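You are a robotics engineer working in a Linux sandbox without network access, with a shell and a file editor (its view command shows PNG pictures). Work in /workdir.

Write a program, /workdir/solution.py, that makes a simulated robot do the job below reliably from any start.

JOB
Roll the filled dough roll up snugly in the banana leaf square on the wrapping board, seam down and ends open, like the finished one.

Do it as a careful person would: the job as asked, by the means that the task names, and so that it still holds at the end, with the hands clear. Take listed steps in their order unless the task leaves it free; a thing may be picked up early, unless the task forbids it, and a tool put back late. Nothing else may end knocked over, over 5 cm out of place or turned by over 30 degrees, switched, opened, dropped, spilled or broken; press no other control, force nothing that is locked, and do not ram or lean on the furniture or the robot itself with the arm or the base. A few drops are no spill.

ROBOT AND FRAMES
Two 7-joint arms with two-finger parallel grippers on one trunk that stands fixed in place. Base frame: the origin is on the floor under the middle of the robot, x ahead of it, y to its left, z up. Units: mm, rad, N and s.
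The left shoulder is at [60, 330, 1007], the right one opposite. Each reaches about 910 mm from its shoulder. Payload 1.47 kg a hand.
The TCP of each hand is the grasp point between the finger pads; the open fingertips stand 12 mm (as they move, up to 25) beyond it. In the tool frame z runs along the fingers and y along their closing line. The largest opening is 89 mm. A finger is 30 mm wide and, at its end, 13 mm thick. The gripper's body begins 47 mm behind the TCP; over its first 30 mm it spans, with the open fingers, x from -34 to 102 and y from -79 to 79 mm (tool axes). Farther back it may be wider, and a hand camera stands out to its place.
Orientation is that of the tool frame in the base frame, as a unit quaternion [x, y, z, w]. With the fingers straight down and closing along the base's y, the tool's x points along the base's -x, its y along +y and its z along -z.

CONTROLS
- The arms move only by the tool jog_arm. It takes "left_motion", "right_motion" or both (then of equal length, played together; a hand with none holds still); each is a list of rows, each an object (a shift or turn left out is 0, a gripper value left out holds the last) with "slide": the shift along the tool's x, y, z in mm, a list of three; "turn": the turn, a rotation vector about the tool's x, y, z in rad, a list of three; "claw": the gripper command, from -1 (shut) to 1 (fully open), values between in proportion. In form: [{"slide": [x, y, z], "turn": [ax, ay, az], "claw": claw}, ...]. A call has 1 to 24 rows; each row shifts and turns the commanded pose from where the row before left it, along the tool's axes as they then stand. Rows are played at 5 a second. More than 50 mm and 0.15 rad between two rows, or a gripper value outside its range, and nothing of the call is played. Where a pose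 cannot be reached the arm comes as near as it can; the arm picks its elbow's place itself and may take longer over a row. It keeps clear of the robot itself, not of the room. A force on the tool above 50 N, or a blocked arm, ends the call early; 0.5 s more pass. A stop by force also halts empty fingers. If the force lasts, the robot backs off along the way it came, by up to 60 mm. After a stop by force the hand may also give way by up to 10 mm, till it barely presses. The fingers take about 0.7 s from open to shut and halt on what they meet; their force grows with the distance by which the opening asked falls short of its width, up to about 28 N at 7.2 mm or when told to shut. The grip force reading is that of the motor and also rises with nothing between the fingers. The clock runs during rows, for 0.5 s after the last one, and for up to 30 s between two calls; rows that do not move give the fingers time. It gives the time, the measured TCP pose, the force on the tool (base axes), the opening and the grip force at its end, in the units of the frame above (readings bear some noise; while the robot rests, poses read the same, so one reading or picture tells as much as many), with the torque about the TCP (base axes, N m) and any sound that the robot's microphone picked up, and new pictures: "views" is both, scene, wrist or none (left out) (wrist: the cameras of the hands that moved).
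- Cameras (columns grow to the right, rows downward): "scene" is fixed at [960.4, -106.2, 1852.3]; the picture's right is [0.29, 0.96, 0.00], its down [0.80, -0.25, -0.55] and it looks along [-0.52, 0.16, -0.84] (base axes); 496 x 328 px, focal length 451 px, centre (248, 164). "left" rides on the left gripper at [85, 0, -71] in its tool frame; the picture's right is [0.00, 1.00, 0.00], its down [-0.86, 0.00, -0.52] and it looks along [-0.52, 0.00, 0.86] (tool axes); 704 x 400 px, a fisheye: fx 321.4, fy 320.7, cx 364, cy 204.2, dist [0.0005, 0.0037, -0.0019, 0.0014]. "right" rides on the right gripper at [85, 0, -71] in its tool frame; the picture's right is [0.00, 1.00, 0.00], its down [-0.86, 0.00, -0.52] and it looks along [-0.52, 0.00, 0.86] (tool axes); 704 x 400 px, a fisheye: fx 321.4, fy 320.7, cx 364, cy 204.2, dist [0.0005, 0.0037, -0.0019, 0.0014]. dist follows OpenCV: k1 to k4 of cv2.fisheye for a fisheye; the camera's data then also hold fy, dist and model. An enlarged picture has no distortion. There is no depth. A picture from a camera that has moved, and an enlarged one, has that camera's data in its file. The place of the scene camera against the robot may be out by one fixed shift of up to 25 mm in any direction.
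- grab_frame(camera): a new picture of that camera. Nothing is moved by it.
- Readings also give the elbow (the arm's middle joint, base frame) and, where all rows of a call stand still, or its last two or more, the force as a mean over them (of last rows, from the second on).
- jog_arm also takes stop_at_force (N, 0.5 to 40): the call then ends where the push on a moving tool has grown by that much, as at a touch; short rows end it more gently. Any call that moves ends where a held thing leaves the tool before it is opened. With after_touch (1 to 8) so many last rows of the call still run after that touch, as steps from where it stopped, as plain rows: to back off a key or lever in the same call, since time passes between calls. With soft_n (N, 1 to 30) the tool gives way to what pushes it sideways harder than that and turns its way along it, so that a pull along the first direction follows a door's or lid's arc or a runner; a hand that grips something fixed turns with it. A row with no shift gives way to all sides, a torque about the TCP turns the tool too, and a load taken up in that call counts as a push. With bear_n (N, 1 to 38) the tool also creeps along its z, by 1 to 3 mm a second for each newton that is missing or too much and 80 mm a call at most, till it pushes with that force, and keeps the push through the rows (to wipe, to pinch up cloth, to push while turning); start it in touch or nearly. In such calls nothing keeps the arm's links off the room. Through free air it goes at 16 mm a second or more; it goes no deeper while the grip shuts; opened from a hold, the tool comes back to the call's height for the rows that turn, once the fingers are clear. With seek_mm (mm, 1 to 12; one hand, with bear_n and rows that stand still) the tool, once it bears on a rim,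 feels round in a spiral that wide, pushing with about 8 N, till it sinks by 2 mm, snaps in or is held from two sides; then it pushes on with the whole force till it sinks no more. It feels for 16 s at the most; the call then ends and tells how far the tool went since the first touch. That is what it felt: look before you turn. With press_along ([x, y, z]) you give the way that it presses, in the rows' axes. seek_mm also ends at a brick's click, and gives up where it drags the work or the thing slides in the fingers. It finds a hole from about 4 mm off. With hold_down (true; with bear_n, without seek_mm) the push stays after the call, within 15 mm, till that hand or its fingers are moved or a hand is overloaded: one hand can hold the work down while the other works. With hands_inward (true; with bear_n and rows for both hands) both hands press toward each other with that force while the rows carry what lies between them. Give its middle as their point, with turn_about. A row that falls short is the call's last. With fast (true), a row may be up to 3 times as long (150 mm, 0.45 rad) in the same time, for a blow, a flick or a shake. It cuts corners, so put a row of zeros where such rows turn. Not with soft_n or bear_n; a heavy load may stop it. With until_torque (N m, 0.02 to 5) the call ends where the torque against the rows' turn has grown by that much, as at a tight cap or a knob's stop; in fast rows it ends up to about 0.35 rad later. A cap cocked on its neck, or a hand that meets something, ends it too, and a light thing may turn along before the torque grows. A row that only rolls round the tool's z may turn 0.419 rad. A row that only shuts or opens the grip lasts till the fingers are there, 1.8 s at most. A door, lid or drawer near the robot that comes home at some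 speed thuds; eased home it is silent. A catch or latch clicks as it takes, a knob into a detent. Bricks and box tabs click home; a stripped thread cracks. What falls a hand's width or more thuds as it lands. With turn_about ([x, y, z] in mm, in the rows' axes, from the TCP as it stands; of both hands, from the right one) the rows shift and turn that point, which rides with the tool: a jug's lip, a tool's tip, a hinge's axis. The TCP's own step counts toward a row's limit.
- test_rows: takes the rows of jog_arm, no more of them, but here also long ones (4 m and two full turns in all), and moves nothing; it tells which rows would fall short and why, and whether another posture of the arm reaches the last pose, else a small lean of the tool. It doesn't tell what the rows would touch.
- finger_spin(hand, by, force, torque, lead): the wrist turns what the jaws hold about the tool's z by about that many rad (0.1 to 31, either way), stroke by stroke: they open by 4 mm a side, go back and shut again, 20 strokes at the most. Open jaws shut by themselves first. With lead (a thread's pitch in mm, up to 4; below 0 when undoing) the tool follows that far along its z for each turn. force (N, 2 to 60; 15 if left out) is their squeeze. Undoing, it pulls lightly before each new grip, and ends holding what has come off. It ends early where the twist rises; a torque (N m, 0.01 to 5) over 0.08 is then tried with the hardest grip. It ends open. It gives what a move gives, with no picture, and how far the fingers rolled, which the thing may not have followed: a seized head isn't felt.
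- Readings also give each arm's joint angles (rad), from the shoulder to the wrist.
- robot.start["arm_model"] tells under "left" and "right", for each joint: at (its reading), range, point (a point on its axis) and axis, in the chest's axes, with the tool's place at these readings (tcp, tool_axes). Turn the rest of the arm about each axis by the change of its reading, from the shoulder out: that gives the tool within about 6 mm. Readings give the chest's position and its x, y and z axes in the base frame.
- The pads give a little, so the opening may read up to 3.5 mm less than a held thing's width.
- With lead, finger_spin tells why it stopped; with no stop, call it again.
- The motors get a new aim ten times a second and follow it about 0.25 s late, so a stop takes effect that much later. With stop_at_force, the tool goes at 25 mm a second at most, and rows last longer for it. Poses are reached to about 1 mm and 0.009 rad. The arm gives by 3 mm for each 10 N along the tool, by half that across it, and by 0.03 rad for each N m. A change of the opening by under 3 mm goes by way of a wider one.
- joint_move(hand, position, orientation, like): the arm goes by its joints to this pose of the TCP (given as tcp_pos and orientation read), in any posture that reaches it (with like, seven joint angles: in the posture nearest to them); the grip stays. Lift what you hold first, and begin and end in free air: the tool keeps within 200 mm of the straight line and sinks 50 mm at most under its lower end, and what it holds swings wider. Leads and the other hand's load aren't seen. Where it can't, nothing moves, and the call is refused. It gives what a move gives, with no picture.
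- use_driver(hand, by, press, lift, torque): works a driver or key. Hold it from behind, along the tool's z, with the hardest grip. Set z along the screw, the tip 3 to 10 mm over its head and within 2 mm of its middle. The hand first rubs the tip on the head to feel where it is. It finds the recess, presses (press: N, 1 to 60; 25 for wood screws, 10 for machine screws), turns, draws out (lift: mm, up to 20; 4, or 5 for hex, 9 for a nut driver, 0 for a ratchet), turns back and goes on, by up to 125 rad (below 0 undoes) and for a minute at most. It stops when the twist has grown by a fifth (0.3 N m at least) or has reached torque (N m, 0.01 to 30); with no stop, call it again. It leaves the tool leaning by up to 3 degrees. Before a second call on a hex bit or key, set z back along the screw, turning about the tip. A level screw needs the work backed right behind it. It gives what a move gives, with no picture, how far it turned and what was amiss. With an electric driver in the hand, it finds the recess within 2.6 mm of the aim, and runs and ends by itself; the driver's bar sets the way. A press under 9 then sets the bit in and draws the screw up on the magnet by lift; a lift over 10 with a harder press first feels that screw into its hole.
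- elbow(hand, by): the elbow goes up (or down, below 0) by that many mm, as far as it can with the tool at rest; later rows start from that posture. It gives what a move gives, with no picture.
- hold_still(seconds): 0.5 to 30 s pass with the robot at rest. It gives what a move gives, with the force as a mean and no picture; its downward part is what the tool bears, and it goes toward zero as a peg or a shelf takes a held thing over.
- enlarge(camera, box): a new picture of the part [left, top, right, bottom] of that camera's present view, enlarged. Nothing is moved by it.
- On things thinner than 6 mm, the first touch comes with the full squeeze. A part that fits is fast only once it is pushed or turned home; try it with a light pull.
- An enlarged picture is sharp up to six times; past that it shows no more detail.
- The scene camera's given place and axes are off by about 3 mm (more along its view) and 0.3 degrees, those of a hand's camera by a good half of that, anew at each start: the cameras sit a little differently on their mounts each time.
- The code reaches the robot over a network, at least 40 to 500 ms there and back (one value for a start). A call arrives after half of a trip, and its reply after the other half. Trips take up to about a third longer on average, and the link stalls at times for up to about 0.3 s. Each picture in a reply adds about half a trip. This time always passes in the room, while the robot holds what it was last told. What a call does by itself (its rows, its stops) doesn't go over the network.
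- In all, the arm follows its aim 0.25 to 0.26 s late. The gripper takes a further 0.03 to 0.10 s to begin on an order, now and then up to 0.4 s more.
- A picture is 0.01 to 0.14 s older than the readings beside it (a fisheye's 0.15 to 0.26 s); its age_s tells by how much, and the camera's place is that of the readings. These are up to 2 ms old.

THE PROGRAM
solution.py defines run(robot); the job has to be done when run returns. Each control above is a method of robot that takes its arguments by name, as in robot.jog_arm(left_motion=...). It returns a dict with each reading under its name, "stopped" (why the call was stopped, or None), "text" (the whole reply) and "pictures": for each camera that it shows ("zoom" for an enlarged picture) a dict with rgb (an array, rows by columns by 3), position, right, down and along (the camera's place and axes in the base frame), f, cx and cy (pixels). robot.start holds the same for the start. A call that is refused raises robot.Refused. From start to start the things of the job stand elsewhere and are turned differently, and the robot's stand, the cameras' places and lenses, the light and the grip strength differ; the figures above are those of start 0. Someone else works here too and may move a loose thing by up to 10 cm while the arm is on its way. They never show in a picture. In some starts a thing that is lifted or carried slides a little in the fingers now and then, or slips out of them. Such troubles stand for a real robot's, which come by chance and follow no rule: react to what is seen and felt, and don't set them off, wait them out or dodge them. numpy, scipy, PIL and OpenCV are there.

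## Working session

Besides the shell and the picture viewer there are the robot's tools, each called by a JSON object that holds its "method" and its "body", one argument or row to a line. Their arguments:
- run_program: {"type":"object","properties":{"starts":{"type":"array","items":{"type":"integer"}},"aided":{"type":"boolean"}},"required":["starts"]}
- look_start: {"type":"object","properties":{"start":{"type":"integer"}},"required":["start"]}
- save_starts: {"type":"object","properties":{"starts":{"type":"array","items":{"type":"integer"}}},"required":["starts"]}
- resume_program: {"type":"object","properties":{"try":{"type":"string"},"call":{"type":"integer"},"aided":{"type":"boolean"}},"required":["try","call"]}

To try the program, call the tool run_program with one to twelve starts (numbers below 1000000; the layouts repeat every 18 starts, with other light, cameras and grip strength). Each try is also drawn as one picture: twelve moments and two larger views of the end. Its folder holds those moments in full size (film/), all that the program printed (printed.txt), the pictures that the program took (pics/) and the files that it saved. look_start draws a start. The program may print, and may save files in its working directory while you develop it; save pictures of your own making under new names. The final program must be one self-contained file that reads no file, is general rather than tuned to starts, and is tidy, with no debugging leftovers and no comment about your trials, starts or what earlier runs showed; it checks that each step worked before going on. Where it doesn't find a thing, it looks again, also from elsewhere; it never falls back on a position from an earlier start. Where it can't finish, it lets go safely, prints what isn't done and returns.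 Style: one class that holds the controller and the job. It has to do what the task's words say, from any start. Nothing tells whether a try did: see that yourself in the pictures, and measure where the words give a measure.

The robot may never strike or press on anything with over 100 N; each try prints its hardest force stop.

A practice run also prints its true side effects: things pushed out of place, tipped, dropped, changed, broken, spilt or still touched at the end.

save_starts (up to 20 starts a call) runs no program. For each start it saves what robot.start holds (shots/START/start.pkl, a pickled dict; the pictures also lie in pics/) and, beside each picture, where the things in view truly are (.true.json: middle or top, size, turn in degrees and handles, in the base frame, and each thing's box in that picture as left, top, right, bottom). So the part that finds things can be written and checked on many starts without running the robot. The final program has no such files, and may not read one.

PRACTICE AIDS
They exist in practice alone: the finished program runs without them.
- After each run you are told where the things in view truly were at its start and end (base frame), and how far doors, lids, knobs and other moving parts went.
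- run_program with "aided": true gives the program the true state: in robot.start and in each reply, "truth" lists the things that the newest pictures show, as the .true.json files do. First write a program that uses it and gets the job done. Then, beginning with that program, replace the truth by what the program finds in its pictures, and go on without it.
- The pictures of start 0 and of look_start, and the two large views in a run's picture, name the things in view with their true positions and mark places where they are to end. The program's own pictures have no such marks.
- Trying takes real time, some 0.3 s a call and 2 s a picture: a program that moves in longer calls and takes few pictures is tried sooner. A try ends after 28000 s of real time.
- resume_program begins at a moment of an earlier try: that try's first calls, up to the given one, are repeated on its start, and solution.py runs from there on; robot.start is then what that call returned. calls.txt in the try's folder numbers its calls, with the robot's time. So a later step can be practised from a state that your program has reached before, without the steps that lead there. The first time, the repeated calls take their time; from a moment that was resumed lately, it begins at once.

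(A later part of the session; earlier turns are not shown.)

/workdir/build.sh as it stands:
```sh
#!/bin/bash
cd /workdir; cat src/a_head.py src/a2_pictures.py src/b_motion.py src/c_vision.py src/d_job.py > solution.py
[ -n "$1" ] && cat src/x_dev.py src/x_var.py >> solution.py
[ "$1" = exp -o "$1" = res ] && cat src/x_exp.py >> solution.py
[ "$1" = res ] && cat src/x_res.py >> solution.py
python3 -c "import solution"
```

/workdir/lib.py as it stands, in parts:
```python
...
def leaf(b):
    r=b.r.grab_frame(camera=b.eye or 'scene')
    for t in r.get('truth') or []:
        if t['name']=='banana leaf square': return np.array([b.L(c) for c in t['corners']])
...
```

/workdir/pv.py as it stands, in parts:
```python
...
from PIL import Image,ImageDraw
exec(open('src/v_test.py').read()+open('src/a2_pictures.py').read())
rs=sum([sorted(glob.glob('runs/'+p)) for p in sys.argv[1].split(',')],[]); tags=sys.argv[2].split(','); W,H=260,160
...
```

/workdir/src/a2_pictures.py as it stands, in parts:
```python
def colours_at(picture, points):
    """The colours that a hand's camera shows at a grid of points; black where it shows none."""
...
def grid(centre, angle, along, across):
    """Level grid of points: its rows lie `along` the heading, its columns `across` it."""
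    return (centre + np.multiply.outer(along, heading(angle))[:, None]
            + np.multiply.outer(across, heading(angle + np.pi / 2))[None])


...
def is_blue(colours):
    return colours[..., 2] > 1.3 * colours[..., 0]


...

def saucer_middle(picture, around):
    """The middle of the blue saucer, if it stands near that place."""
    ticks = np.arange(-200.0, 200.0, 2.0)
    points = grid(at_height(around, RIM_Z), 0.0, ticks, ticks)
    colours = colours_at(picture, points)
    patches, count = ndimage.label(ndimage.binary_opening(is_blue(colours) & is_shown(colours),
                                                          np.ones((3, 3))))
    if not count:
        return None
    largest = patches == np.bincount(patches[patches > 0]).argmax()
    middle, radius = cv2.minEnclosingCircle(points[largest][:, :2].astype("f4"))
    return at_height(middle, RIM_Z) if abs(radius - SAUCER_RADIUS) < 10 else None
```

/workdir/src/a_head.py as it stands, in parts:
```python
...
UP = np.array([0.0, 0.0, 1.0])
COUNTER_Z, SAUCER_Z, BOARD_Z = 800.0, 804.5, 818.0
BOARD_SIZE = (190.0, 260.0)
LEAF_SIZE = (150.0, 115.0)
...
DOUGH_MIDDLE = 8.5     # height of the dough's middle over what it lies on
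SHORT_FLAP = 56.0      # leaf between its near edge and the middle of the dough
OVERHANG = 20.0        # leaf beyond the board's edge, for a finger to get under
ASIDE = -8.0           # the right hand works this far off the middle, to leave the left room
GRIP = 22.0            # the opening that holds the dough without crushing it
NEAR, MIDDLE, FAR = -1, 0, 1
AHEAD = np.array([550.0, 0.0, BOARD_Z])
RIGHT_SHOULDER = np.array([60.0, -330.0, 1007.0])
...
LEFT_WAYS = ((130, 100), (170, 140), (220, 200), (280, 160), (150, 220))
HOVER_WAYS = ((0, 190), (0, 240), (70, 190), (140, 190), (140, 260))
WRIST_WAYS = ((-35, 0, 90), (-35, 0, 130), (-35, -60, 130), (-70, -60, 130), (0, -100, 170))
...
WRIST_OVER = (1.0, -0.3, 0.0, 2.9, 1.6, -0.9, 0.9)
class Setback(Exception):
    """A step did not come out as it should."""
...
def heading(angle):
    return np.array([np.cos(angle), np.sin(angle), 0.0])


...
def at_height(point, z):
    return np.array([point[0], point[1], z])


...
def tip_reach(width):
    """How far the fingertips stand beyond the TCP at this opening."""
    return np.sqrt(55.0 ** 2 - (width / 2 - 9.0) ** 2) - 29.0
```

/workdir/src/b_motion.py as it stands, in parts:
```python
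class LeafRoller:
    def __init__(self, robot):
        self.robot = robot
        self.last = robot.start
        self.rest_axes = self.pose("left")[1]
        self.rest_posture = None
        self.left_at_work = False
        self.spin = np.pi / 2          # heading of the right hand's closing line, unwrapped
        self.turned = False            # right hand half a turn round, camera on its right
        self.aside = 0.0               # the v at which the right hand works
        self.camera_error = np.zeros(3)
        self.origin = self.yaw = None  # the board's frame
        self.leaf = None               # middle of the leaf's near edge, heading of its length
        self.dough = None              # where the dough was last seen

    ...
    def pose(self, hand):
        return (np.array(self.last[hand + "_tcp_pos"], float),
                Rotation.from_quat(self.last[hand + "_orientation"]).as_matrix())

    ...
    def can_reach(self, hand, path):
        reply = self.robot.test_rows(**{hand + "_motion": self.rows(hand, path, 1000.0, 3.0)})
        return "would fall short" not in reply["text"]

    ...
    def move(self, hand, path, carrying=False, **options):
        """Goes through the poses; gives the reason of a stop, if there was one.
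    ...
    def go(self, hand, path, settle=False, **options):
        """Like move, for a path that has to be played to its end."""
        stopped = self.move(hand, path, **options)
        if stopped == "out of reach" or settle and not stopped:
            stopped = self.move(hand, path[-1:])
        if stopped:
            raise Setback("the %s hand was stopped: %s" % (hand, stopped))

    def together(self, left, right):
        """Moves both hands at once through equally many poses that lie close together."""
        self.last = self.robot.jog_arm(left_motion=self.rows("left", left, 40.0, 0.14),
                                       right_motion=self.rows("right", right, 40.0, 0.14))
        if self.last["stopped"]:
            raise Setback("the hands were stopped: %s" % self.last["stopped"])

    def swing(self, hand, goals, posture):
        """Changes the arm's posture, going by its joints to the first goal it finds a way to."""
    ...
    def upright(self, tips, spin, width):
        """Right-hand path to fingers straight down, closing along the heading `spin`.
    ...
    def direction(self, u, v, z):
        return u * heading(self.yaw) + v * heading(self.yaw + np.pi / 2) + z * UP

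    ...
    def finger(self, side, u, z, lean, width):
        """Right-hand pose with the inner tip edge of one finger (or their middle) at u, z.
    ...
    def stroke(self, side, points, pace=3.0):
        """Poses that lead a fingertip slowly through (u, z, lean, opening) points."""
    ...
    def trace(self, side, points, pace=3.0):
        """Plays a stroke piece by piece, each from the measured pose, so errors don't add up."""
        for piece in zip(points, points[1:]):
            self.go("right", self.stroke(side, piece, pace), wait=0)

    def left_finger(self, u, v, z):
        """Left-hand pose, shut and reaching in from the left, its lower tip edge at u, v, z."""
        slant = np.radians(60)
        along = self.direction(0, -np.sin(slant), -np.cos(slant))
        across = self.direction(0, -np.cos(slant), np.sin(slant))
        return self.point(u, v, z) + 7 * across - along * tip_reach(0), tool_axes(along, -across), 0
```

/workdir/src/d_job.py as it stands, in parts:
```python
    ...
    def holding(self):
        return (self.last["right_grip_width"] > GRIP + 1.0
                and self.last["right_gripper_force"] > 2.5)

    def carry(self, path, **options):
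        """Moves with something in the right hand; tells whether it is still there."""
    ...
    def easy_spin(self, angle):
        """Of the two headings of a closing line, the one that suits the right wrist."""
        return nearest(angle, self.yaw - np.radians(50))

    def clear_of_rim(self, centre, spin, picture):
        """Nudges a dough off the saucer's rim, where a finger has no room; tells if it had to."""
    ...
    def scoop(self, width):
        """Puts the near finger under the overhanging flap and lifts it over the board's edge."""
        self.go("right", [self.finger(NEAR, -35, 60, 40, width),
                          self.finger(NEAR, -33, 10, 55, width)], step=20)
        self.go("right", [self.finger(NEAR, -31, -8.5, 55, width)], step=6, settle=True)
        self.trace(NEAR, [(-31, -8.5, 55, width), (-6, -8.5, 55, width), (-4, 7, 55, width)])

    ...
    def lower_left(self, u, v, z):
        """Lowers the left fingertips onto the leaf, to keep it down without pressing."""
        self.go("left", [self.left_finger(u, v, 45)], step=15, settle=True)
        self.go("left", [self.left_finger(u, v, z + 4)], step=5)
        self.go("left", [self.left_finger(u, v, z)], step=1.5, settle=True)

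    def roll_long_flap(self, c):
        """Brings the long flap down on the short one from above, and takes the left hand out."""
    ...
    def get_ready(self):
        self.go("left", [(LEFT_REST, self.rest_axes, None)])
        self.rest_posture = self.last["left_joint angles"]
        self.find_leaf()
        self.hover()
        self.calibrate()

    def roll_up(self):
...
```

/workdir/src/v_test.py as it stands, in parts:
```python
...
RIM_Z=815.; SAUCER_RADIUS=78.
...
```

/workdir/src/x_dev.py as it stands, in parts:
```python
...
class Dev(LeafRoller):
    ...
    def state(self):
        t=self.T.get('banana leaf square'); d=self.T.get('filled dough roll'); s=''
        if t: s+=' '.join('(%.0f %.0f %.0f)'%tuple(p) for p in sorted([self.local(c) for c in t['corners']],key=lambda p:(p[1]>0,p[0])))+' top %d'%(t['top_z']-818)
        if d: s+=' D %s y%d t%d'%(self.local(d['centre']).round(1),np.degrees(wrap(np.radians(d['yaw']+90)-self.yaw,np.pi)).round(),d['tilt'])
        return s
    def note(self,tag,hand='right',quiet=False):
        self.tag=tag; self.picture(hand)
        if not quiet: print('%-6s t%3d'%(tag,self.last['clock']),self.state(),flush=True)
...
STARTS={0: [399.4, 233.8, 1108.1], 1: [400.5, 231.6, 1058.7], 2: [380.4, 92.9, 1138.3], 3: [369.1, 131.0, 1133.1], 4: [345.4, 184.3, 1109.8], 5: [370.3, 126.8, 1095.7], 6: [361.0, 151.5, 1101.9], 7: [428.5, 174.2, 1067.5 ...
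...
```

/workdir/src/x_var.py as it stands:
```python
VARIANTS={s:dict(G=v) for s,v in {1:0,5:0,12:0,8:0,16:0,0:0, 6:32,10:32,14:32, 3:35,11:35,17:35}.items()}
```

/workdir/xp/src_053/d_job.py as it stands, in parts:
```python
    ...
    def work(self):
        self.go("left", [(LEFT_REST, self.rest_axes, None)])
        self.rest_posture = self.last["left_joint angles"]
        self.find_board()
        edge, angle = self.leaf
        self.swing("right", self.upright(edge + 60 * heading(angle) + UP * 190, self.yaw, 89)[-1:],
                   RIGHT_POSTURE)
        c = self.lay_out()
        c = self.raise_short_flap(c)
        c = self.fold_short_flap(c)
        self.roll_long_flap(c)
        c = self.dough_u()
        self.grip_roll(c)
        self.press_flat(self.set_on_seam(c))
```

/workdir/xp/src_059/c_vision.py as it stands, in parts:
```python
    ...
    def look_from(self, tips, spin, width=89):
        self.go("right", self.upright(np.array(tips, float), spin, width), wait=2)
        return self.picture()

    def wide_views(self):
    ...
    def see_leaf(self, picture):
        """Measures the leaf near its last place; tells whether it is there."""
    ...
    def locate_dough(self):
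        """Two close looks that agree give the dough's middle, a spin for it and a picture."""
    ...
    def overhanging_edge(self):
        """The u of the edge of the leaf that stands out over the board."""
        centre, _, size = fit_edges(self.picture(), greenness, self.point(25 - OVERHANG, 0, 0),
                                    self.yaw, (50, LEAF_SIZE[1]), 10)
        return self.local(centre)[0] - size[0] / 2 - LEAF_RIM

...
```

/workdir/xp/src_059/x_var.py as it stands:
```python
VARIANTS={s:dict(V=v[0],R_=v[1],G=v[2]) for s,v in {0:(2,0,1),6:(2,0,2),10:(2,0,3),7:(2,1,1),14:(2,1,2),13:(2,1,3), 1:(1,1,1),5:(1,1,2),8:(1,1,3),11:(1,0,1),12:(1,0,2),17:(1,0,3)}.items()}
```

```bash
cd /workdir && cat src/d_job.py src/x_dev.py src/x_var.py src/x_exp.py
```

```text
    # ------------------------------------------------------------------ laying out

    def holding(self):
        return (self.last["right_grip_width"] > GRIP + 1.0
                and self.last["right_gripper_force"] > 2.5)

    def carry(self, path, **options):
        """Moves with something in the right hand; tells whether it is still there."""
        for goal in path:
            stopped = self.move("right", [goal], carrying=True, **options)
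            if not self.holding():
                return False
            if stopped:
                raise Setback("the right hand was stopped: %s" % stopped)
        return True

    def easy_spin(self, angle):
        """Of the two headings of a closing line, the one that suits the right wrist."""
        return nearest(angle, self.yaw - np.radians(50))

    def clear_of_rim(self, centre, spin, picture):
        """Nudges a dough off the saucer's rim, where a finger has no room; tells if it had to."""
        sides = grid(centre - UP * 5, spin, [-36, 36], np.arange(-15, 16))
        blue = is_blue(colours_at(picture, sides)).mean(1) > 0.5
        if abs(centre[2] - DOUGH_MIDDLE - SAUCER_Z) > 1 or blue[0] == blue[1]:
            return False
        inward = 26 * heading(spin) * (1 if blue[1] else -1)
        self.go("right", self.upright(centre + UP * 16, spin, 44), step=20, settle=True)
        self.go("right", self.upright(centre + UP * 4, spin, 44)
                + self.upright(centre + UP * 4 + inward, spin, 44), step=4)
        self.go("right", self.upright(centre + UP * 40 + 0.8 * inward, spin, 44), step=12)
        return True

    def pick_dough(self):
        centre, spin, picture = self.locate_dough()
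        if self.clear_of_rim(centre, spin, picture):
            centre, spin, _ = self.locate_dough()
        self.go("right", self.upright(centre + UP * 16, spin, 40), step=20, settle=True)
        tips = centre - UP * 3
        if self.move("right", self.upright(tips, spin, 40), step=2, stop_at_force=2):
            tips[2] = self.pose("right")[0][2] - tip_reach(40) + 1.5
        self.move("right", self.upright(tips, spin, 30) + self.upright(tips, spin, GRIP), wait=2)
        lifted = self.upright(at_height(centre, BOARD_Z + 40), spin, GRIP)
        return self.holding() and self.carry(lifted, step=15)

    def over_place(self, height, width):
        """Path to the dough's place on the leaf."""
        edge, angle = self.leaf
        return self.upright(edge + SHORT_FLAP * heading(angle) + UP * height,
                            self.easy_spin(angle), width)

    def lay_dough(self):
        """Brings the dough to its place on the leaf; tells whether it got there in the hand."""
        for _ in range(3):
            before = self.leaf[0]
            if not self.carry(self.over_place(40, GRIP), step=25):
                return False
            self.see_leaf(self.picture())
            if np.linalg.norm(self.leaf[0] - before) < 10:
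                break
        if not self.carry(self.over_place(16, GRIP), step=10):
            return False
        self.move("right", self.over_place(5.5, GRIP), step=3)
        self.go("right", self.over_place(5.5, 36), wait=2)
        self.go("right", self.over_place(45, 36), step=15)
        return True

    def slide_leaf(self, edge_u, flap):
        """Two fingertips draw the leaf square to the board, with its near edge at edge_u.

        They press beside the dough, which lies `flap` from that edge.
        """
        edge, angle = self.leaf
        reach = flap + 40 if flap < 80 else flap - 40
        start = edge + reach * heading(angle)
        goal = self.point(reach + edge_u, np.clip(self.local(edge)[1], -15, 15), 0)
        self.go("right", self.upright(start + UP * 45, angle - np.pi / 2, 60), step=30)
        self.go("right", self.upright(start + UP * 6, self.spin, 60), step=15, settle=True)
        if not self.move("right", self.upright(start - UP * 5, self.spin, 60), step=1,
                         stop_at_force=2):
            raise Setback("the fingertips did not find the board")
        goal[2] = self.pose("right")[0][2] - tip_reach(60)
        self.go("right", self.upright(goal, self.yaw - np.pi / 2, 60), step=4, turn=0.05,
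                bear_n=2.5)
        self.go("right", self.upright(goal + UP * 45, self.spin, 60), step=10)
        self.leaf = (at_height(goal, BOARD_Z) - reach * heading(self.yaw), self.yaw)

    def lay_out(self):
        """Ends with the dough across the overhanging leaf; gives the dough's u."""
        for _ in range(14):
            dough = self.survey()
            edge, angle = self.leaf
            edge_u, edge_v, _ = self.local(edge)
            overhangs = edge_u < -5
            slack = 1.0 if overhangs else 0.0
            flap, in_place = SHORT_FLAP, False
            if dough:
                offset = dough[0] - edge
                flap, aside = offset @ heading(angle), offset @ heading(angle + np.pi / 2)
                skew = np.degrees(wrap(dough[1] - angle, np.pi))
                in_place = (abs(flap - SHORT_FLAP) < 2 + slack and abs(aside) < 4 + slack
                            and abs(skew) < 3 + slack)
            if not in_place:
                if overhangs:
                    self.slide_leaf(20, flap)      # without the dough's weight it would slip off
                elif not (self.pick_dough() and self.lay_dough()):
                    print("The dough is not in the hand; looking for it again.")
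                    position, axes = self.pose("right")
                    self.go("right", [(position, axes, 44), (position + UP * 50, axes, 44)],
                            step=20)
                    self.dough = None
            elif (abs(edge_u + OVERHANG) > 3 or abs(edge_v) > 30
                  or abs(angle - self.yaw) > np.radians(1.5)):
                self.slide_leaf(-OVERHANG, flap)
            else:
                self.origin = self.point(0, self.local(dough[0])[1], 0)
                return self.local(dough[0])[0]
        raise Setback("the dough and the leaf could not be laid out")

    # ------------------------------------------------------------------ rolling
    # In these steps c is the u of the dough's middle.

    def scoop(self, width):
        """Puts the near finger under the overhanging flap and lifts it over the board's edge."""
        self.go("right", [self.finger(NEAR, -35, 60, 40, width),
                          self.finger(NEAR, -33, 10, 55, width)], step=20)
        self.go("right", [self.finger(NEAR, -31, -8.5, 55, width)], step=6, settle=True)
        self.trace(NEAR, [(-31, -8.5, 55, width), (-6, -8.5, 55, width), (-4, 7, 55, width)])

    def half_turn(self, u, z):
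        """Path that turns the right hand, and what it holds, round on the spot."""
        self.turned = True
        return self.upright(self.point(u, 0, z), self.yaw - np.pi, GRIP)

    def raise_short_flap(self, c):
        """Holds the short flap against the dough and turns both; gives the dough's new u."""
        self.scoop(70)
        self.trace(NEAR, [(-4, 7, 55, 70), (c - 21, 9, 55, 70), (c - 17, 6.5, 30, 60),
                          (c - 15, 5, 0, 45), (c - 13.5, 5, 0, 27), (c - 11, 5, 0, 22.5)])
        if not self.holding():
            raise Setback("the fingers missed the dough")
        goal = LEAF_SIZE[0] - SHORT_FLAP - OVERHANG
        held = (self.carry([self.finger(MIDDLE, c, 7, 0, GRIP),
                            self.finger(MIDDLE, goal - 20, 7, 0, GRIP)], step=8)
                and self.carry(self.half_turn(goal - 20, 7))
                and self.carry([self.finger(MIDDLE, goal, 7, 0, GRIP)], step=6))
        if not held:
            raise Setback("the dough slipped from the fingers")
        self.move("right", [self.finger(MIDDLE, goal, 5, 0, GRIP)])
        return goal

    def fold_short_flap(self, c):
        """Lays the short flap over the dough and leaves the left hand keeping it there.

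        Gives the dough's u and the flap's length.
        """
        self.go("right", self.stroke(FAR, [(c + 11, 5, 0, GRIP), (c + 15, 5, 0, 40),
                                           (c + 17, 6, 0, 70)]))
        c = self.dough_on_leaf(c)
        self.go("right", self.stroke(FAR, [(c + 18, 6, 0, 70), (c + 19, 17, 0, 70)]), wait=0)
        self.aside = ASIDE
        self.go("right", [self.finger(FAR, c + 19, 19, 0, 70)], step=4, wait=0)
        self.trace(FAR, [(c + 19, 19, 0, 70), (c + 13, 24, 0, 70), (c + 3, 23, 0, 70),
                         (c - 5, 20.5, 0, 70)])
        self.bring_left(c + 10)
        self.lower_left(c + 10, 19, 19.5)
        self.go("right", [self.finger(FAR, c - 4, 60, 0, 70)], step=10, wait=2)
        return c, LEAF_SIZE[0] - (c - self.overhanging_edge())

    def lower_left(self, u, v, z):
        """Lowers the left fingertips onto the leaf, to keep it down without pressing."""
        self.go("left", [self.left_finger(u, v, 45)], step=15, settle=True)
        self.go("left", [self.left_finger(u, v, z + 4)], step=5)
        self.go("left", [self.left_finger(u, v, z)], step=1.5, settle=True)

    def roll_long_flap(self, c):
        """Brings the long flap down on the short one from above, and takes the left hand out."""
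        self.aside = 0.0
        self.go("right", [self.finger(NEAR, -35, 90, 10, 80)])
        if not self.can_reach("right", [self.finger(NEAR, -33, 10, 55, 80),
                                        self.finger(NEAR, -31, -8.5, 55, 80)]):
            position, axes, _ = self.finger(NEAR, 0, 0, 40, 80)
            self.swing("right", [(position + self.direction(*way), axes, 80) for way in WRIST_WAYS],
                       WRIST_OVER)
        self.scoop(80)
        self.trace(NEAR, [(-4, 7, 55, 80), (c - 47, 9, 55, 80), (c - 39, 20.5, 45, 80),
                          (c - 29, 28, 35, 80), (c - 19, 30.5, 25, 80), (c - 12, 28, 20, 80),
                          (c - 7, 23, 18, 80)])
        lefts = np.linspace((c + 10, 19, 19.5), (c + 12, 64, 20.5), 7)[1:]
        rights = np.linspace((c - 7, 23, 18, 80), (c - 5, 22, 15, 80), 7)[1:]
        self.together([self.left_finger(*left) for left in lefts],
                      [self.finger(NEAR, *right) for right in rights])
        self.go("left", [self.left_finger(c + 25, 95, 50)], step=20)
        self.trace(NEAR, [(c - 5, 22, 15, 80), (c + 3, 22, 15, 80), (c + 8, 21, 15, 80)])

    def grip_roll(self, c):
        """While the left hand keeps the top down, the right one wraps the far side and grips."""
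        self.go("left", [self.left_finger(c, 80, 60)], step=20, wait=0)
        self.lower_left(c, 27, 18.5)
        self.go("right", [self.finger(NEAR, c + 3, 45, 10, 80),
                          self.finger(FAR, c + 23, 40, 0, 50)], step=10)
        self.go("right", [self.finger(FAR, c + 23, 22, 0, 50)], step=6, settle=True)
        self.move("right", self.stroke(FAR, [(c + 23, 22, 0, 50), (c + 22, 15, 0, 50),
                                             (c + 19, 9.5, 0, 44), (c + 14.5, 6.5, 0, 32),
                                             (c + 11, 6, 0, GRIP)]))
        if not self.holding():
            raise Setback("the fingers missed the roll")
        self.go("left", [self.left_finger(c, 30, 24), self.left_finger(c, 130, 100)], step=45,
                wait=0)

    def set_on_seam(self, c):
        """The board's edge sweeps the free end under the roll, which is then set down on it."""
        for places, step in ((((c, 45), (-50, 45), (-48, 8)), 25), (((-29, 8), (-14, 12)), 6),
                             (((15, 9), (50, 8), (53, 6)), 9)):
            path = [self.finger(MIDDLE, u, z, 0, GRIP) for u, z in places]
            if not self.carry(path, step=step, wait=0):
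                raise Setback("the roll slipped from the fingers")
        self.go("right", [self.finger(MIDDLE, 53, 6, 0, 30), self.finger(MIDDLE, 53, 6, 0, 46)],
                wait=2)
        self.go("right", [self.finger(MIDDLE, 53, 70, 0, 46)], step=12)
        self.rest_left()

    def closed_roll(self):
        """The u of the roll, if no end of the leaf stands away from it."""
        c, width = self.see_roll()
        if width > 45:
            raise Setback("the roll has come open")
        return c

    def press_flat(self, c):
        """Smooths down the hump that the grip has left in the top of the roll."""
        self.go("right", [self.finger(MIDDLE, c, 45, 0, 6)], step=10, settle=True)
        self.move("right", [self.finger(MIDDLE, c, 17, 0, 6)], step=1.5, wait=0, stop_at_force=1.5)
        self.last = self.robot.hold_still(seconds=25)
        self.go("right", [self.finger(MIDDLE, c, 70, 0, 6), self.finger(MIDDLE, c, 70, 0, 60)],
                step=8)
        self.last = self.robot.hold_still(seconds=5)

    def bring_left(self, u):
        self.go("left", [self.pose("left") + (0,)])
        self.swing("left", [self.left_finger(u, v, z) for v, z in LEFT_WAYS], LEFT_POSTURE)
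        self.left_at_work = True
        self.go("left", [self.left_finger(u, 130, 100)], step=25, wait=0)

    def rest_left(self):
        if self.left_at_work:
            u = self.local(self.pose("left")[0])[0]
            self.go("left", [self.left_finger(u, 130, 100)], step=20)
            self.swing("left", [(LEFT_REST, self.rest_axes, 0)], self.rest_posture)
            self.left_at_work = False

    # ------------------------------------------------------------------ the job

    def hover(self):
        """Brings the right arm over the leaf, in the posture that the work begins from."""
        places = [self.leaf_middle() - back * heading(self.yaw) + UP * z for back, z in HOVER_WAYS]
        self.swing("right", [self.upright(place, self.yaw, 89)[-1] for place in places],
                   RIGHT_POSTURE)

    def get_ready(self):
        self.go("left", [(LEFT_REST, self.rest_axes, None)])
        self.rest_posture = self.last["left_joint angles"]
        self.find_leaf()
        self.hover()
        self.calibrate()

    def roll_up(self):
        c = self.lay_out()
        c = self.raise_short_flap(c)
        c, short_flap = self.fold_short_flap(c)
        self.roll_long_flap(c)
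        self.grip_roll(c + 1)
        self.set_on_seam(c + 1)
        self.press_flat(self.closed_roll())
        self.closed_roll()

    def let_go(self):
        """Puts down what the right hand holds and takes both hands clear."""
        if self.holding():
            position, axes = self.pose("right")
            u, v, z = self.local(position)
            if z > 15 + tip_reach(GRIP):
                self.move("right", [(self.point(50, 0, z), axes, GRIP)], step=15)
            position, axes = self.pose("right")
            self.move("right", [(at_height(position, BOARD_Z + 5.5 + tip_reach(GRIP)), axes, GRIP)],
                      step=3, stop_at_force=3)
        width = max(self.last["right_grip_width"], 46)
        position, axes = self.pose("right")
        self.move("right", [(position, axes, width)], wait=3)
        self.move("right", [(position + UP * 60, axes, width)], step=8)
        self.rest_left()
        self.move("right", [(at_height(position, BOARD_Z + 170), axes, width)], step=25)

    def work(self):
        trouble = None
        for attempt in range(3):
            try:
                if attempt:
                    print("Beginning anew: %s." % trouble)
                if self.origin is None:
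                    self.get_ready()
                else:
                    self.hover()
                self.roll_up()
                position, axes = self.pose("right")
                self.move("right", [(position + UP * 100, axes, None)])
                print("The roll lies closed on the board, seam down.")
                return
            except (Setback, self.robot.Refused) as setback:
                trouble = setback
                self.let_go()
        print("The dough is not rolled up in the leaf: %s." % trouble)


def run(robot):
    LeafRoller(robot).work()


import pickle, sys
from PIL import Image
class Dev(LeafRoller):
    k=0; side=False; T={}
    def picture(self,hand='right'):
        r=self.robot.grab_frame(camera=hand); self.T={t['name']:t for t in r.get('truth') or []}
        p=dict(r['pictures'][hand])
        if hand=='right': p['position']=p['position']+self.pose(hand)[1]@self.camera_error
        tag=self.tag or sys._getframe(1).f_code.co_name
        if tag=='look_from': tag=sys._getframe(2).f_code.co_name.strip('<>')
        pickle.dump(dict(pic=p,truth=self.T,origin=self.origin,yaw=self.yaw,tcp=self.pose('right'),c=self.c),open('k%02d_%s.pkl'%(self.k,tag),'wb')); self.k+=1; self.tag=None
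        return p
    tag=None; c=None
    def holding(self):
        h=super().holding()
        if not h and sys._getframe(1).f_code.co_name!='let_go': print('   hold?',h,self.last['right_grip_width'],self.last['right_gripper_force'],str(self.last['stopped'])[:60],'t',self.last['clock'])
        return h
    def play(self,hand,path,**k):
        r=super().play(hand,path,**k)
        if r and 'stop_at_force' not in k: print('   STOP t%d'%self.last['clock'],r[:70],sys._getframe(2).f_code.co_name,sys._getframe(3).f_code.co_name)
        if r=='out of reach': print('   REACH',hand,(self.pose(hand)[0]-path[-1][0]).round(),self.last[hand+'_joint angles'],sys._getframe(2).f_code.co_name)
        return r
    def state(self):
        t=self.T.get('banana leaf square'); d=self.T.get('filled dough roll'); s=''
        if t: s+=' '.join('(%.0f %.0f %.0f)'%tuple(p) for p in sorted([self.local(c) for c in t['corners']],key=lambda p:(p[1]>0,p[0])))+' top %d'%(t['top_z']-818)
        if d: s+=' D %s y%d t%d'%(self.local(d['centre']).round(1),np.degrees(wrap(np.radians(d['yaw']+90)-self.yaw,np.pi)).round(),d['tilt'])
        return s
    def note(self,tag,hand='right',quiet=False):
        self.tag=tag; self.picture(hand)
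        if not quiet: print('%-6s t%3d'%(tag,self.last['clock']),self.state(),flush=True)
    def calibrate(self):
        super().calibrate(); print('cal',self.camera_error.round(1))
    def survey(self):
        r=super().survey(); b=self.T.get('wrapping board'); d=self.T.get('filled dough roll')
        if r:
            e,a=self.leaf; o=r[0]-e
            print('survey edge',self.local(e)[:2].round(1),'%.1f flap %.1f v %.1f skew %.1f'%(np.degrees(a-self.yaw),o@heading(a),o@heading(a+np.pi/2),np.degrees(wrap(r[1]-a,np.pi))),'err',(self.local(b['centre'])[0]-95).round(1) if b else '',(self.local(r[0])-self.local(d['centre']))[:2].round(1) if d else '')
        return r
    def clear_of_rim(self,*a):
        r=super().clear_of_rim(*a)
        if r: print('nudged')
        return r
    def fold_short_flap(self,c):
        r=super().fold_short_flap(c); self.c=r[0]; print('kept c %.1f A %.1f'%r,self.state()); return r
    def swing(self,hand,goals,posture):
        for i,g in enumerate(goals):
            try: return super().swing(hand,[g],posture)
            except Setback as e:
                if hand=='right': print('   refused',i,sys._getframe(1).f_code.co_name,e)
        raise Setback('no way '+hand)
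    def roll_long_flap(self,c):
        super().roll_long_flap(c); self.note('left','left',True); self.note('let')
        if globals().get('ABORT') and not getattr(self,'aborted',0): self.aborted=1; raise Setback('trial abort')
    def see_roll(self):
        r=super().see_roll(); print('roll t%d c %.1f w %d'%(self.last['clock'],*r),self.state())
        if self.side: self.snap('roll',r[0]+3)
        return r
    def bring_left(self,u):
        p,R=self.pose('left'); self.go('left',[(p+UP*110*self.side,R,0)]); self.side=False; super().bring_left(u)
    def rest_left(self):
        if sys._getframe(1).f_code.co_name!='set_on_seam':
            if self.side:
                p,R=self.pose('left'); self.go('left',[(p+UP*110,R,0)]); self.side=False; self.swing("left", [(LEFT_REST, self.rest_axes, 0)], self.rest_posture)
            return super().rest_left()
        u=self.local(self.pose('left')[0])[0]
        self.go("left", [self.left_finger(u, 130, 100)], step=20); self.watch(); self.left_at_work=False
    def watch(self):
        R=tool_axes(self.direction(0,-np.cos(.6),-np.sin(.6)),self.direction(1,0,0)); p=self.point(60,290,30)-R@np.array([85,0,-71.])
        try:
            self.swing('left',[(p+UP*100,R,0)],(0.134,-0.492,0.185,2.883,-1.185,-0.487,-2.215)); self.go('left',[(p,R,89)],step=25,wait=3); self.side=True
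            self.eye=self.robot.grab_frame(camera='left')['pictures']['left']
        except Exception as e: print('no side view',e)
    def snap(self,tag,u=85,z=22,rad=55):
        cam=self.eye; d=self.point(u,0,z)-cam['position']; x,y,zz=d@cam['right'],d@cam['down'],d@cam['along']; r=np.hypot(x,y)+1e-9; t=np.arctan2(r,zz)
        px,py=cam['cx']+cam['f']*t*x/r,cam['cy']+cam['f']*t*y/r; R=rad*cam['f']/np.linalg.norm(d)
        pic=self.robot.enlarge(camera='left',box=[int(px-R),int(py-.7*R),int(px+R),int(py+.7*R)])['pictures']['zoom']
        Image.fromarray(np.ascontiguousarray(pic['rgb'][::-1,::-1])).save('s%02d_%s.png'%(self.k,tag))
STARTS={0: [399.4, 233.8, 1108.1], 1: [400.5, 231.6, 1058.7], 2: [380.4, 92.9, 1138.3], 3: [369.1, 131.0, 1133.1], 4: [345.4, 184.3, 1109.8], 5: [370.3, 126.8, 1095.7], 6: [361.0, 151.5, 1101.9], 7: [428.5, 174.2, 1067.5], 8: [362.5, 148.1, 1140.3], 9: [446.1, 123.9, 1044.5], 10: [381.2, 90.5, 1134.7], 11: [434.0, 160.7, 1054.6], 12: [495.8, 269.7, 1041.8], 13: [381.4, 88.7, 1091.1], 14: [400.2, 232.7, 1100.0], 15: [457.8, 68.3, 1135.2], 16: [411.8, 211.2, 1043.3], 17: [332.7, 206.5, 1148.4]}
def run(robot):
    n=min(STARTS,key=lambda k:np.linalg.norm(np.array(STARTS[k])-robot.start['left_tcp_pos'])); globals().update(VARIANTS.get(n,{})); print('variant',VARIANTS.get(n))
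    Dev(robot).work()
VARIANTS={s:dict(G=v) for s,v in {1:0,5:0,12:0,8:0,16:0,0:0, 6:32,10:32,14:32, 3:35,11:35,17:35}.items()}
class Dev(Dev):
    def grip_roll(self, c):
        if not G: super().grip_roll(c); self.note('grip'); return
        c-=.5; w=G
        self.go("left", [self.left_finger(c, 80, 60)], step=20, wait=0)
        self.lower_left(c, 27, 19.5)
        self.go("right", [self.finger(NEAR, c + 7, 45, 15, 80), self.finger(NEAR, c - 33, 36, 22, 58)], step=10)
        self.go("right", [self.finger(NEAR, c - 33, 12, 22, 58)], step=6, settle=True)
        P=[(c-33,12,22,58),(c-32,6,22,58),(c-24,6,22,45),(c-w/2,6,22,w),(c-w/2,6,22,w)]
        self.move('right',self.stroke(NEAR,P)); self.note('hump',quiet=True)
        self.move('right',self.stroke(NEAR,[P[-1],(c-w/2,6,0,w)],2)); 
        print('  tw',self.last['right_grip_width'],self.last['right_gripper_force'],self.last['right_ft_force'])
        self.move('right',[self.finger(MIDDLE,c,6,0,27),self.finger(MIDDLE,c,6,0,GRIP)],wait=2)
        if not self.holding():
            raise Setback("the fingers missed the roll")
        self.go("left", [self.left_finger(c, 30, 24), self.left_finger(c, 130, 100)], step=45, wait=0)
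        self.note('grip')
    def work(self):
        try: self.get_ready(); self.roll_up(); print('DONE')
        except Setback as e: print('SETBACK',e)
    def survey(self): return LeafRoller.survey(self)
```

```bash
cd /workdir && cp -r src xp/src_060 && python3 - <<'EOF'
import re
def sub(f,a,b,n=1):
    s=open(f).read(); assert s.count(a)>=1,(f,a); open(f,'w').write(s.replace(a,b) if n==0 else s.replace(a,b,n))
# pictures: drop saucer_middle
s=open('src/a2_pictures.py').read(); i=s.index('def saucer_middle'); open('src/a2_pictures.py','w').write(s[:i])
sub('src/a_head.py','COUNTER_Z, SAUCER_Z, BOARD_Z = 800.0, 804.5, 818.0','COUNTER_Z, SAUCER_Z, RIM_Z, BOARD_Z = 800.0, 804.5, 815.0, 818.0')
sub('src/a_head.py','HOVER_WAYS = ((0, 190), (0, 240), (70, 190), (140, 190), (140, 260))','HOVER_WAYS = ((0, 190), (70, 190), (140, 190), (140, 260))')
sub('src/a_head.py','''GRIP = 22.0            # the opening that holds the dough without crushing it
''','''GRIP = 22.0            # the opening that holds the dough without crushing it
END_GRIP = 68.0        # the same for a hold by its ends
''')
sub('src/b_motion.py','''        self.camera_error = np.zeros(3)
''','''        self.grip = GRIP               # the opening with which the right hand holds
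        self.camera_error = np.zeros(3)
''')
sub('src/c_vision.py','''        self.go("right", self.upright(np.array(tips, float), spin, width), wait=2)
        return self.picture()
''','''        """A picture from that place, or from as near to it as the arm gets."""
        stopped = self.move("right", self.upright(np.array(tips, float), spin, width), wait=2)
        if stopped not in (None, "out of reach"):
            raise Setback("the right hand was stopped: %s" % stopped)
        return self.picture()
''')
sub('src/d_job.py','''self.last["right_grip_width"] > GRIP + 1.0''','''self.last["right_grip_width"] > self.grip + 1.0''')
s=open('src/d_job.py').read()
i=s.index('    def pick_dough'); j=s.index('    def slide_leaf')
s=s[:i]+'''    def choose_hold(self, centre, spin, picture):
        """Place, spin and opening of a hold that keeps the fingers off the saucer's rim."""
        def rim_below(hold):
            place, angle, grip = hold
            out = grip / 2 + np.arange(5, 25)
            fingers = grid(at_height(place, RIM_Z), angle, np.r_[-out, out], np.arange(-17, 18))
            return round(is_blue(colours_at(picture, fingers)).mean(), 2)

        if centre[2] - DOUGH_MIDDLE > COUNTER_Z + 1:
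            return centre, spin, GRIP
        holds = [(centre + shift * heading(spin + np.pi / 2), spin, GRIP) for shift in (0, -12, 12)]
        holds += [(centre + shift * heading(spin), self.easy_spin(spin + np.pi / 2), END_GRIP)
                  for shift in (0, -3, 3)]
        return min(holds, key=rim_below)

    def pick_dough(self):
        centre, spin, picture = self.locate_dough()
        if self.clear_of_rim(centre, spin, picture):
            centre, spin, picture = self.locate_dough()
        centre, spin, self.grip = self.choose_hold(centre, spin, picture)
        wide = self.grip + 18
        self.go("right", self.upright(centre + UP * 40, spin, wide), wait=0)
        self.go("right", self.upright(centre + UP * 16, spin, wide), step=20, settle=True)
        tips = centre - UP * 3
        if self.move("right", self.upright(tips, spin, wide), step=2, stop_at_force=2):
            tips[2] = self.pose("right")[0][2] - tip_reach(wide) + 1.5
        self.move("right", self.upright(tips, spin, self.grip + 8)
                  + self.upright(tips, spin, self.grip), wait=2)
        lifted = self.upright(at_height(centre, BOARD_Z + 40), spin, self.grip)
        return self.holding() and self.carry(lifted, step=15)

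    def over_place(self, height, slack=0):
        """Path to the dough's place on the leaf, with the fingers opened by `slack`."""
        edge, angle = self.leaf
        spin = self.easy_spin(angle + SKEW + (np.pi / 2 if self.grip == END_GRIP else 0))
        return self.upright(edge + SHORT_FLAP * heading(angle) + UP * height, spin,
                            self.grip + slack)

    def lay_dough(self):
        """Brings the dough to its place on the leaf; tells whether it got there in the hand."""
        for _ in range(3):
            before = self.leaf[0]
            if not self.carry(self.over_place(40), step=25):
                return False
            self.see_leaf(self.picture())
            if np.linalg.norm(self.leaf[0] - before) < 10:
                break
        if not self.carry(self.over_place(16), step=10):
            return False
        self.move("right", self.over_place(5.5), step=3)
        self.go("right", self.over_place(5.5, 14), wait=2)
        self.go("right", self.over_place(45, 14), step=15)
        return True

'''+s[j:]
s=s.replace('''                    self.go("right", [(position, axes, 44), (position + UP * 50, axes, 44)],
                            step=20)
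                    self.dough = None
''','''                    self.go("right", [(position + UP * rise, axes, self.grip + 20)
                                      for rise in (0, 50)], step=20)
                    self.dough = None
                self.grip = GRIP
''')
i=s.index('    def grip_roll'); j=s.index('    def set_on_seam')
s=s[:i]+'''    def grip_roll(self, c):
        """While the left hand keeps the top down, the right one draws the leaf round and grips.

        The fingers close leaning and then come upright, which winds the slack out of the roll.
        """
        self.go("left", [self.left_finger(c, 80, 60)], step=20, wait=0)
        self.lower_left(c, 27, 19.5)
        self.go("right", [self.finger(NEAR, c + 7, 45, 15, 80),
                          self.finger(NEAR, c - 33, 36, 22, 58)], step=10)
        self.go("right", [self.finger(NEAR, c - 33, 12, 22, 58)], step=6, settle=True)
        closed = (c - 16, 6, 22, 32)
        self.move("right", self.stroke(NEAR, [(c - 33, 12, 22, 58), (c - 32, 6, 22, 58),
                                              (c - 24, 6, 22, 45), closed, closed]))
        self.move("right", self.stroke(NEAR, [closed, (c - 16, 6, 0, 32)], pace=2))
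        self.move("right", [self.finger(MIDDLE, c, 6, 0, width) for width in (27, GRIP)], wait=2)
        if not self.holding():
            raise Setback("the fingers missed the roll")
        self.go("left", [self.left_finger(c, 30, 24), self.left_finger(c, 130, 100)], step=45,
                wait=0)

'''+s[j:]
s=s.replace('''        c, short_flap = self.fold_short_flap(c)
        self.roll_long_flap(c)
        self.grip_roll(c + 1)
''','''        c = self.fold_short_flap(c)
        self.roll_long_flap(c)
        self.grip_roll(c + 0.5)
''')
s=s.replace('''        """Lays the short flap over the dough and leaves the left hand keeping it there.

        Gives the dough's u and the flap's length.
        """''','''        """Lays the short flap over the dough, for the left hand to keep; gives the dough's u."""''')
s=s.replace('''        self.go("right", [self.finger(FAR, c - 4, 60, 0, 70)], step=10, wait=2)
        return c, LEAF_SIZE[0] - (c - self.overhanging_edge())
''','''        self.go("right", [self.finger(FAR, c - 4, 60, 0, 70)], step=10, wait=2)
        return c
''')
s=s.replace("and abs(skew) < 3 + slack)","and abs(skew - np.degrees(SKEW)) < 3 + slack)")
open('src/d_job.py','w').write(s)
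sub('src/a_head.py','''OVERHANG = 20.0 ''','''SKEW = np.radians(0)   # the dough's turn against the leaf
OVERHANG = 20.0 ''')
s=open('src/x_dev.py').read()
s=s.replace("r=super().fold_short_flap(c); self.c=r[0]; print('kept c %.1f A %.1f'%r,self.state()); return r","r=super().fold_short_flap(c); self.c=r; self.note('overh'); return r")
s=s.replace("globals().update(VARIANTS.get(n,{})); print('variant',VARIANTS.get(n))","n=n if np.linalg.norm(np.array(STARTS[n])-robot.start['left_tcp_pos'])<2 else -1; globals().update(VARIANTS.get(n,VARIANTS[-1])); print('variant',VARIANTS.get(n,VARIANTS[-1]))")
s=s.replace("    def fold_short_flap(self,c):","""    def choose_hold(self,c,s,p):
        r=super().choose_hold(c,s,p)
        if r[2]>30 or np.linalg.norm(r[0]-c)>1: print('hold',(r[0]-c).round(),r[2])
        return r
    def grip_roll(self,c): super().grip_roll(c); self.note('grip')
    def fold_short_flap(self,c):""")
open('src/x_dev.py','w').write(s)
EOF
cat sk.py; ls runs | tail -30; cat pv.py
```

```text
import pickle,glob,numpy as np,sys
exec(open('src/v_test.py').read())
def load(r,t):
    f=sorted(glob.glob(r+'/k*_%s*.pkl'%t)); 
    if not f: return None
    if t=='survey':
        g=sorted(glob.glob(r+'/k*_dough_on*.pkl')); f=[x for x in f if g and x<g[0]] or f; f=f[-1:]
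    d=pickle.load(open(f[0],'rb'))
    if d['origin'] is None: return None
    e=heading(d['yaw']); g=heading(d['yaw']+np.pi/2); loc=lambda p:np.array([(p-d['origin'])@e,(p-d['origin'])@g,p[2]-818])
    L=d['truth'].get('banana leaf square'); D=d['truth'].get('filled dough roll')
    if not L or not D: return None
    C=np.array(sorted([loc(np.array(c)) for c in L['corners']],key=lambda p:(p[1]>0,p[0])))
    return dict(C=C,top=L['top_z']-818,D=loc(np.array(D['centre'])),dy=np.degrees(wrap(np.radians(D['yaw']+90)-d['yaw'],np.pi)),tilt=D['tilt'],ly=-np.degrees(np.arctan2(C[2,0]-C[0,0],C[2,1]-C[0,1])),tcp=loc(d['tcp'][0]))
X=[]
for r in sum([sorted(glob.glob('runs/'+p)) for p in sys.argv[1].split(',')],[]):
    s,o,k=load(r,'survey'),load(r,'dough_on'),load(r,'overh')
    if not(s and o and k): continue
    l=load(r,'let.') or load(r,'let')
    ts=(l['C'][1,0]-l['C'][3,0]) if l else np.nan
    row=[s['ly']-s['dy'],s['dy'],s['D'][0]-s['C'][[0,2],0].mean(),o['ly'],o['dy'],o['tilt'],k['ly'],k['dy'],k['tilt'],k['D'][0]-o['D'][0],150-(k['D'][0]-k['C'][[0,2],0].mean()),k['top'],ts]
    X.append(row)
    if k['top']>33 or k['top']<28 or len(sys.argv)>2: print('%-12s'%r[5:],' '.join('%5.1f'%x for x in row))
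X=np.array(X); print(len(X),'        ','  '.join('s_rel s_dy flap o_ly o_dy otilt k_ly k_dy ktilt push A top tailskew'.split()))
print('mean        ',' '.join('%5.1f'%x for x in np.nanmean(X,0))); print('sd          ',' '.join('%5.1f'%x for x in np.nanstd(X,0)))
Y=X[~np.isnan(X).any(1)]
for j,n in ((6,'k_ly'),(10,'A'),(11,'top'),(12,'tail')): print('corr %-7s'%n,' '.join('%5.2f'%x for x in np.corrcoef(Y.T)[j]))
058_start3
058_start4
058_start6
058_start7
058_start8
058_start9
059_start0
059_start1
059_start10
059_start11
059_start12
059_start13
059_start14
059_start17
059_start5
059_start6
059_start7
059_start8
060_start18
060_start19
060_start21
060_start23
060_start24
060_start26
060_start28
060_start29
060_start30
060_start32
060_start34
060_start35
import pickle,glob,numpy as np,cv2,sys
from PIL import Image,ImageDraw
exec(open('src/v_test.py').read()+open('src/a2_pictures.py').read())
rs=sum([sorted(glob.glob('runs/'+p)) for p in sys.argv[1].split(',')],[]); tags=sys.argv[2].split(','); W,H=260,160
per=1600//(W*len(tags)); N=Image.new('RGB',(W*len(tags)*per,H*-(-len(rs)//per)))
for n,r in enumerate(rs):
  for k,t in enumerate(tags):
    f=sorted(glob.glob(r+'/[ks]*_%s*.p[kn][lg]'%t)); f=[x for x in f if ('png' in x)==(t=='roll')]
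    if not f: continue
    if t=='roll': i=Image.open(f[-1]).convert('RGB'); i=i.crop((int(i.width*.15),int(i.height*.35),int(i.width*.85),int(i.height*.85))); i=i.resize((W,H))
    else:
        d=pickle.load(open(f[0],'rb')); e=heading(d['yaw']); g=heading(d['yaw']+np.pi/2); c=d['c'] or 73
        if t.startswith('left'): P=d['origin']+57*g+(c+np.linspace(55,-30,W))[None,:,None]*e+np.linspace(40,-12,H)[:,None,None]*UP; im=colours_at(d['pic'],P)
        elif t=='see_roll': im=d['pic']['rgb'][60:300,170:560]*1.
        elif t=='overh': im=d['pic']['rgb'][90:300,200:540]*1.
        else: im=d['pic']['rgb'][60:290,220:594]*1.
        im=np.clip(255*(im/255*1.25)**.75,0,255).astype('u1'); i=Image.fromarray(im).resize((W,H),Image.LANCZOS)
    ImageDraw.Draw(i).text((3,3),r[5:]+' '+t,fill=(255,0,255)); N.paste(i,((n%per*len(tags)+k)*W,n//per*H))
N.save('m.png')
```

```bash
cd /workdir && cat > src/x_exp.py <<'EOF'
ARC30=[(-47,9,55),(-39,20.5,45),(-29,28,35),(-19,30.5,25),(-12,28,20),(-7,23,18)]
ARC33=[(-49,9,55),(-41,21,45),(-31,30,35),(-20,33,25),(-12,30,20),(-7,23,18)]
class Dev(Dev):
    def roll_long_flap(self, c):
        for i,(du,v,z) in enumerate(KEEP):
            self.go('left',[self.left_finger(c+du,v,z)],step=2,settle=True); self.note('K%d'%i)
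        arc=[(c+u,z,l,80) for u,z,l in (ARC33 if ARC==33 else ARC30)]
        self.aside = 0.0
        self.go("right", [self.finger(NEAR, -35, 90, 10, 80)])
        if not self.can_reach("right", [self.finger(NEAR, -33, 10, 55, 80),
                                        self.finger(NEAR, -31, -8.5, 55, 80)]):
            position, axes, _ = self.finger(NEAR, 0, 0, 40, 80)
            self.swing("right", [(position + self.direction(*way), axes, 80) for way in WRIST_WAYS],
                       WRIST_OVER)
        self.scoop(80)
        self.trace(NEAR, [(-4, 7, 55, 80)]+arc[:4])
        if KEEP: self.go('left',[self.left_finger(c+10,19,20)],step=3,wait=0)
        self.trace(NEAR, arc[3:])
        lefts = np.linspace((c + 10, 19, 19.5), (c + 12, 64, 20.5), 7)[1:]
        rights = np.linspace((c - 7, 23, 18, 80), (c - 5, 22, 15, 80), 7)[1:]
        self.together([self.left_finger(*left) for left in lefts],
                      [self.finger(NEAR, *right) for right in rights])
        self.go("left", [self.left_finger(c + 25, 95, 50)], step=20)
        self.trace(NEAR, [(c - 5, 22, 15, 80), (c + 3, 22, 15, 80), (c + 8, 21, 15, 80)])
        self.note('left','left',True); self.note('let')
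    def work(self):
        try: self.get_ready(); self.roll_up(); print('DONE')
        except Setback as e: print('SETBACK',e)
    def survey(self): return LeafRoller.survey(self)
EOF
cat > src/x_var.py <<'EOF'
a=dict(KEEP=[(7,19,20.5)],ARC=30,SKEW=-.035); b=dict(KEEP=[(7,19,20.5),(7,8,20.5)],ARC=30,SKEW=-.035); c_=dict(KEEP=[],ARC=33,SKEW=-.035)
VARIANTS={4:a,5:b,14:b,15:a,0:a,6:b,12:b,10:a,-1:c_}
EOF
./build.sh exp
```

```text
(no output)
```

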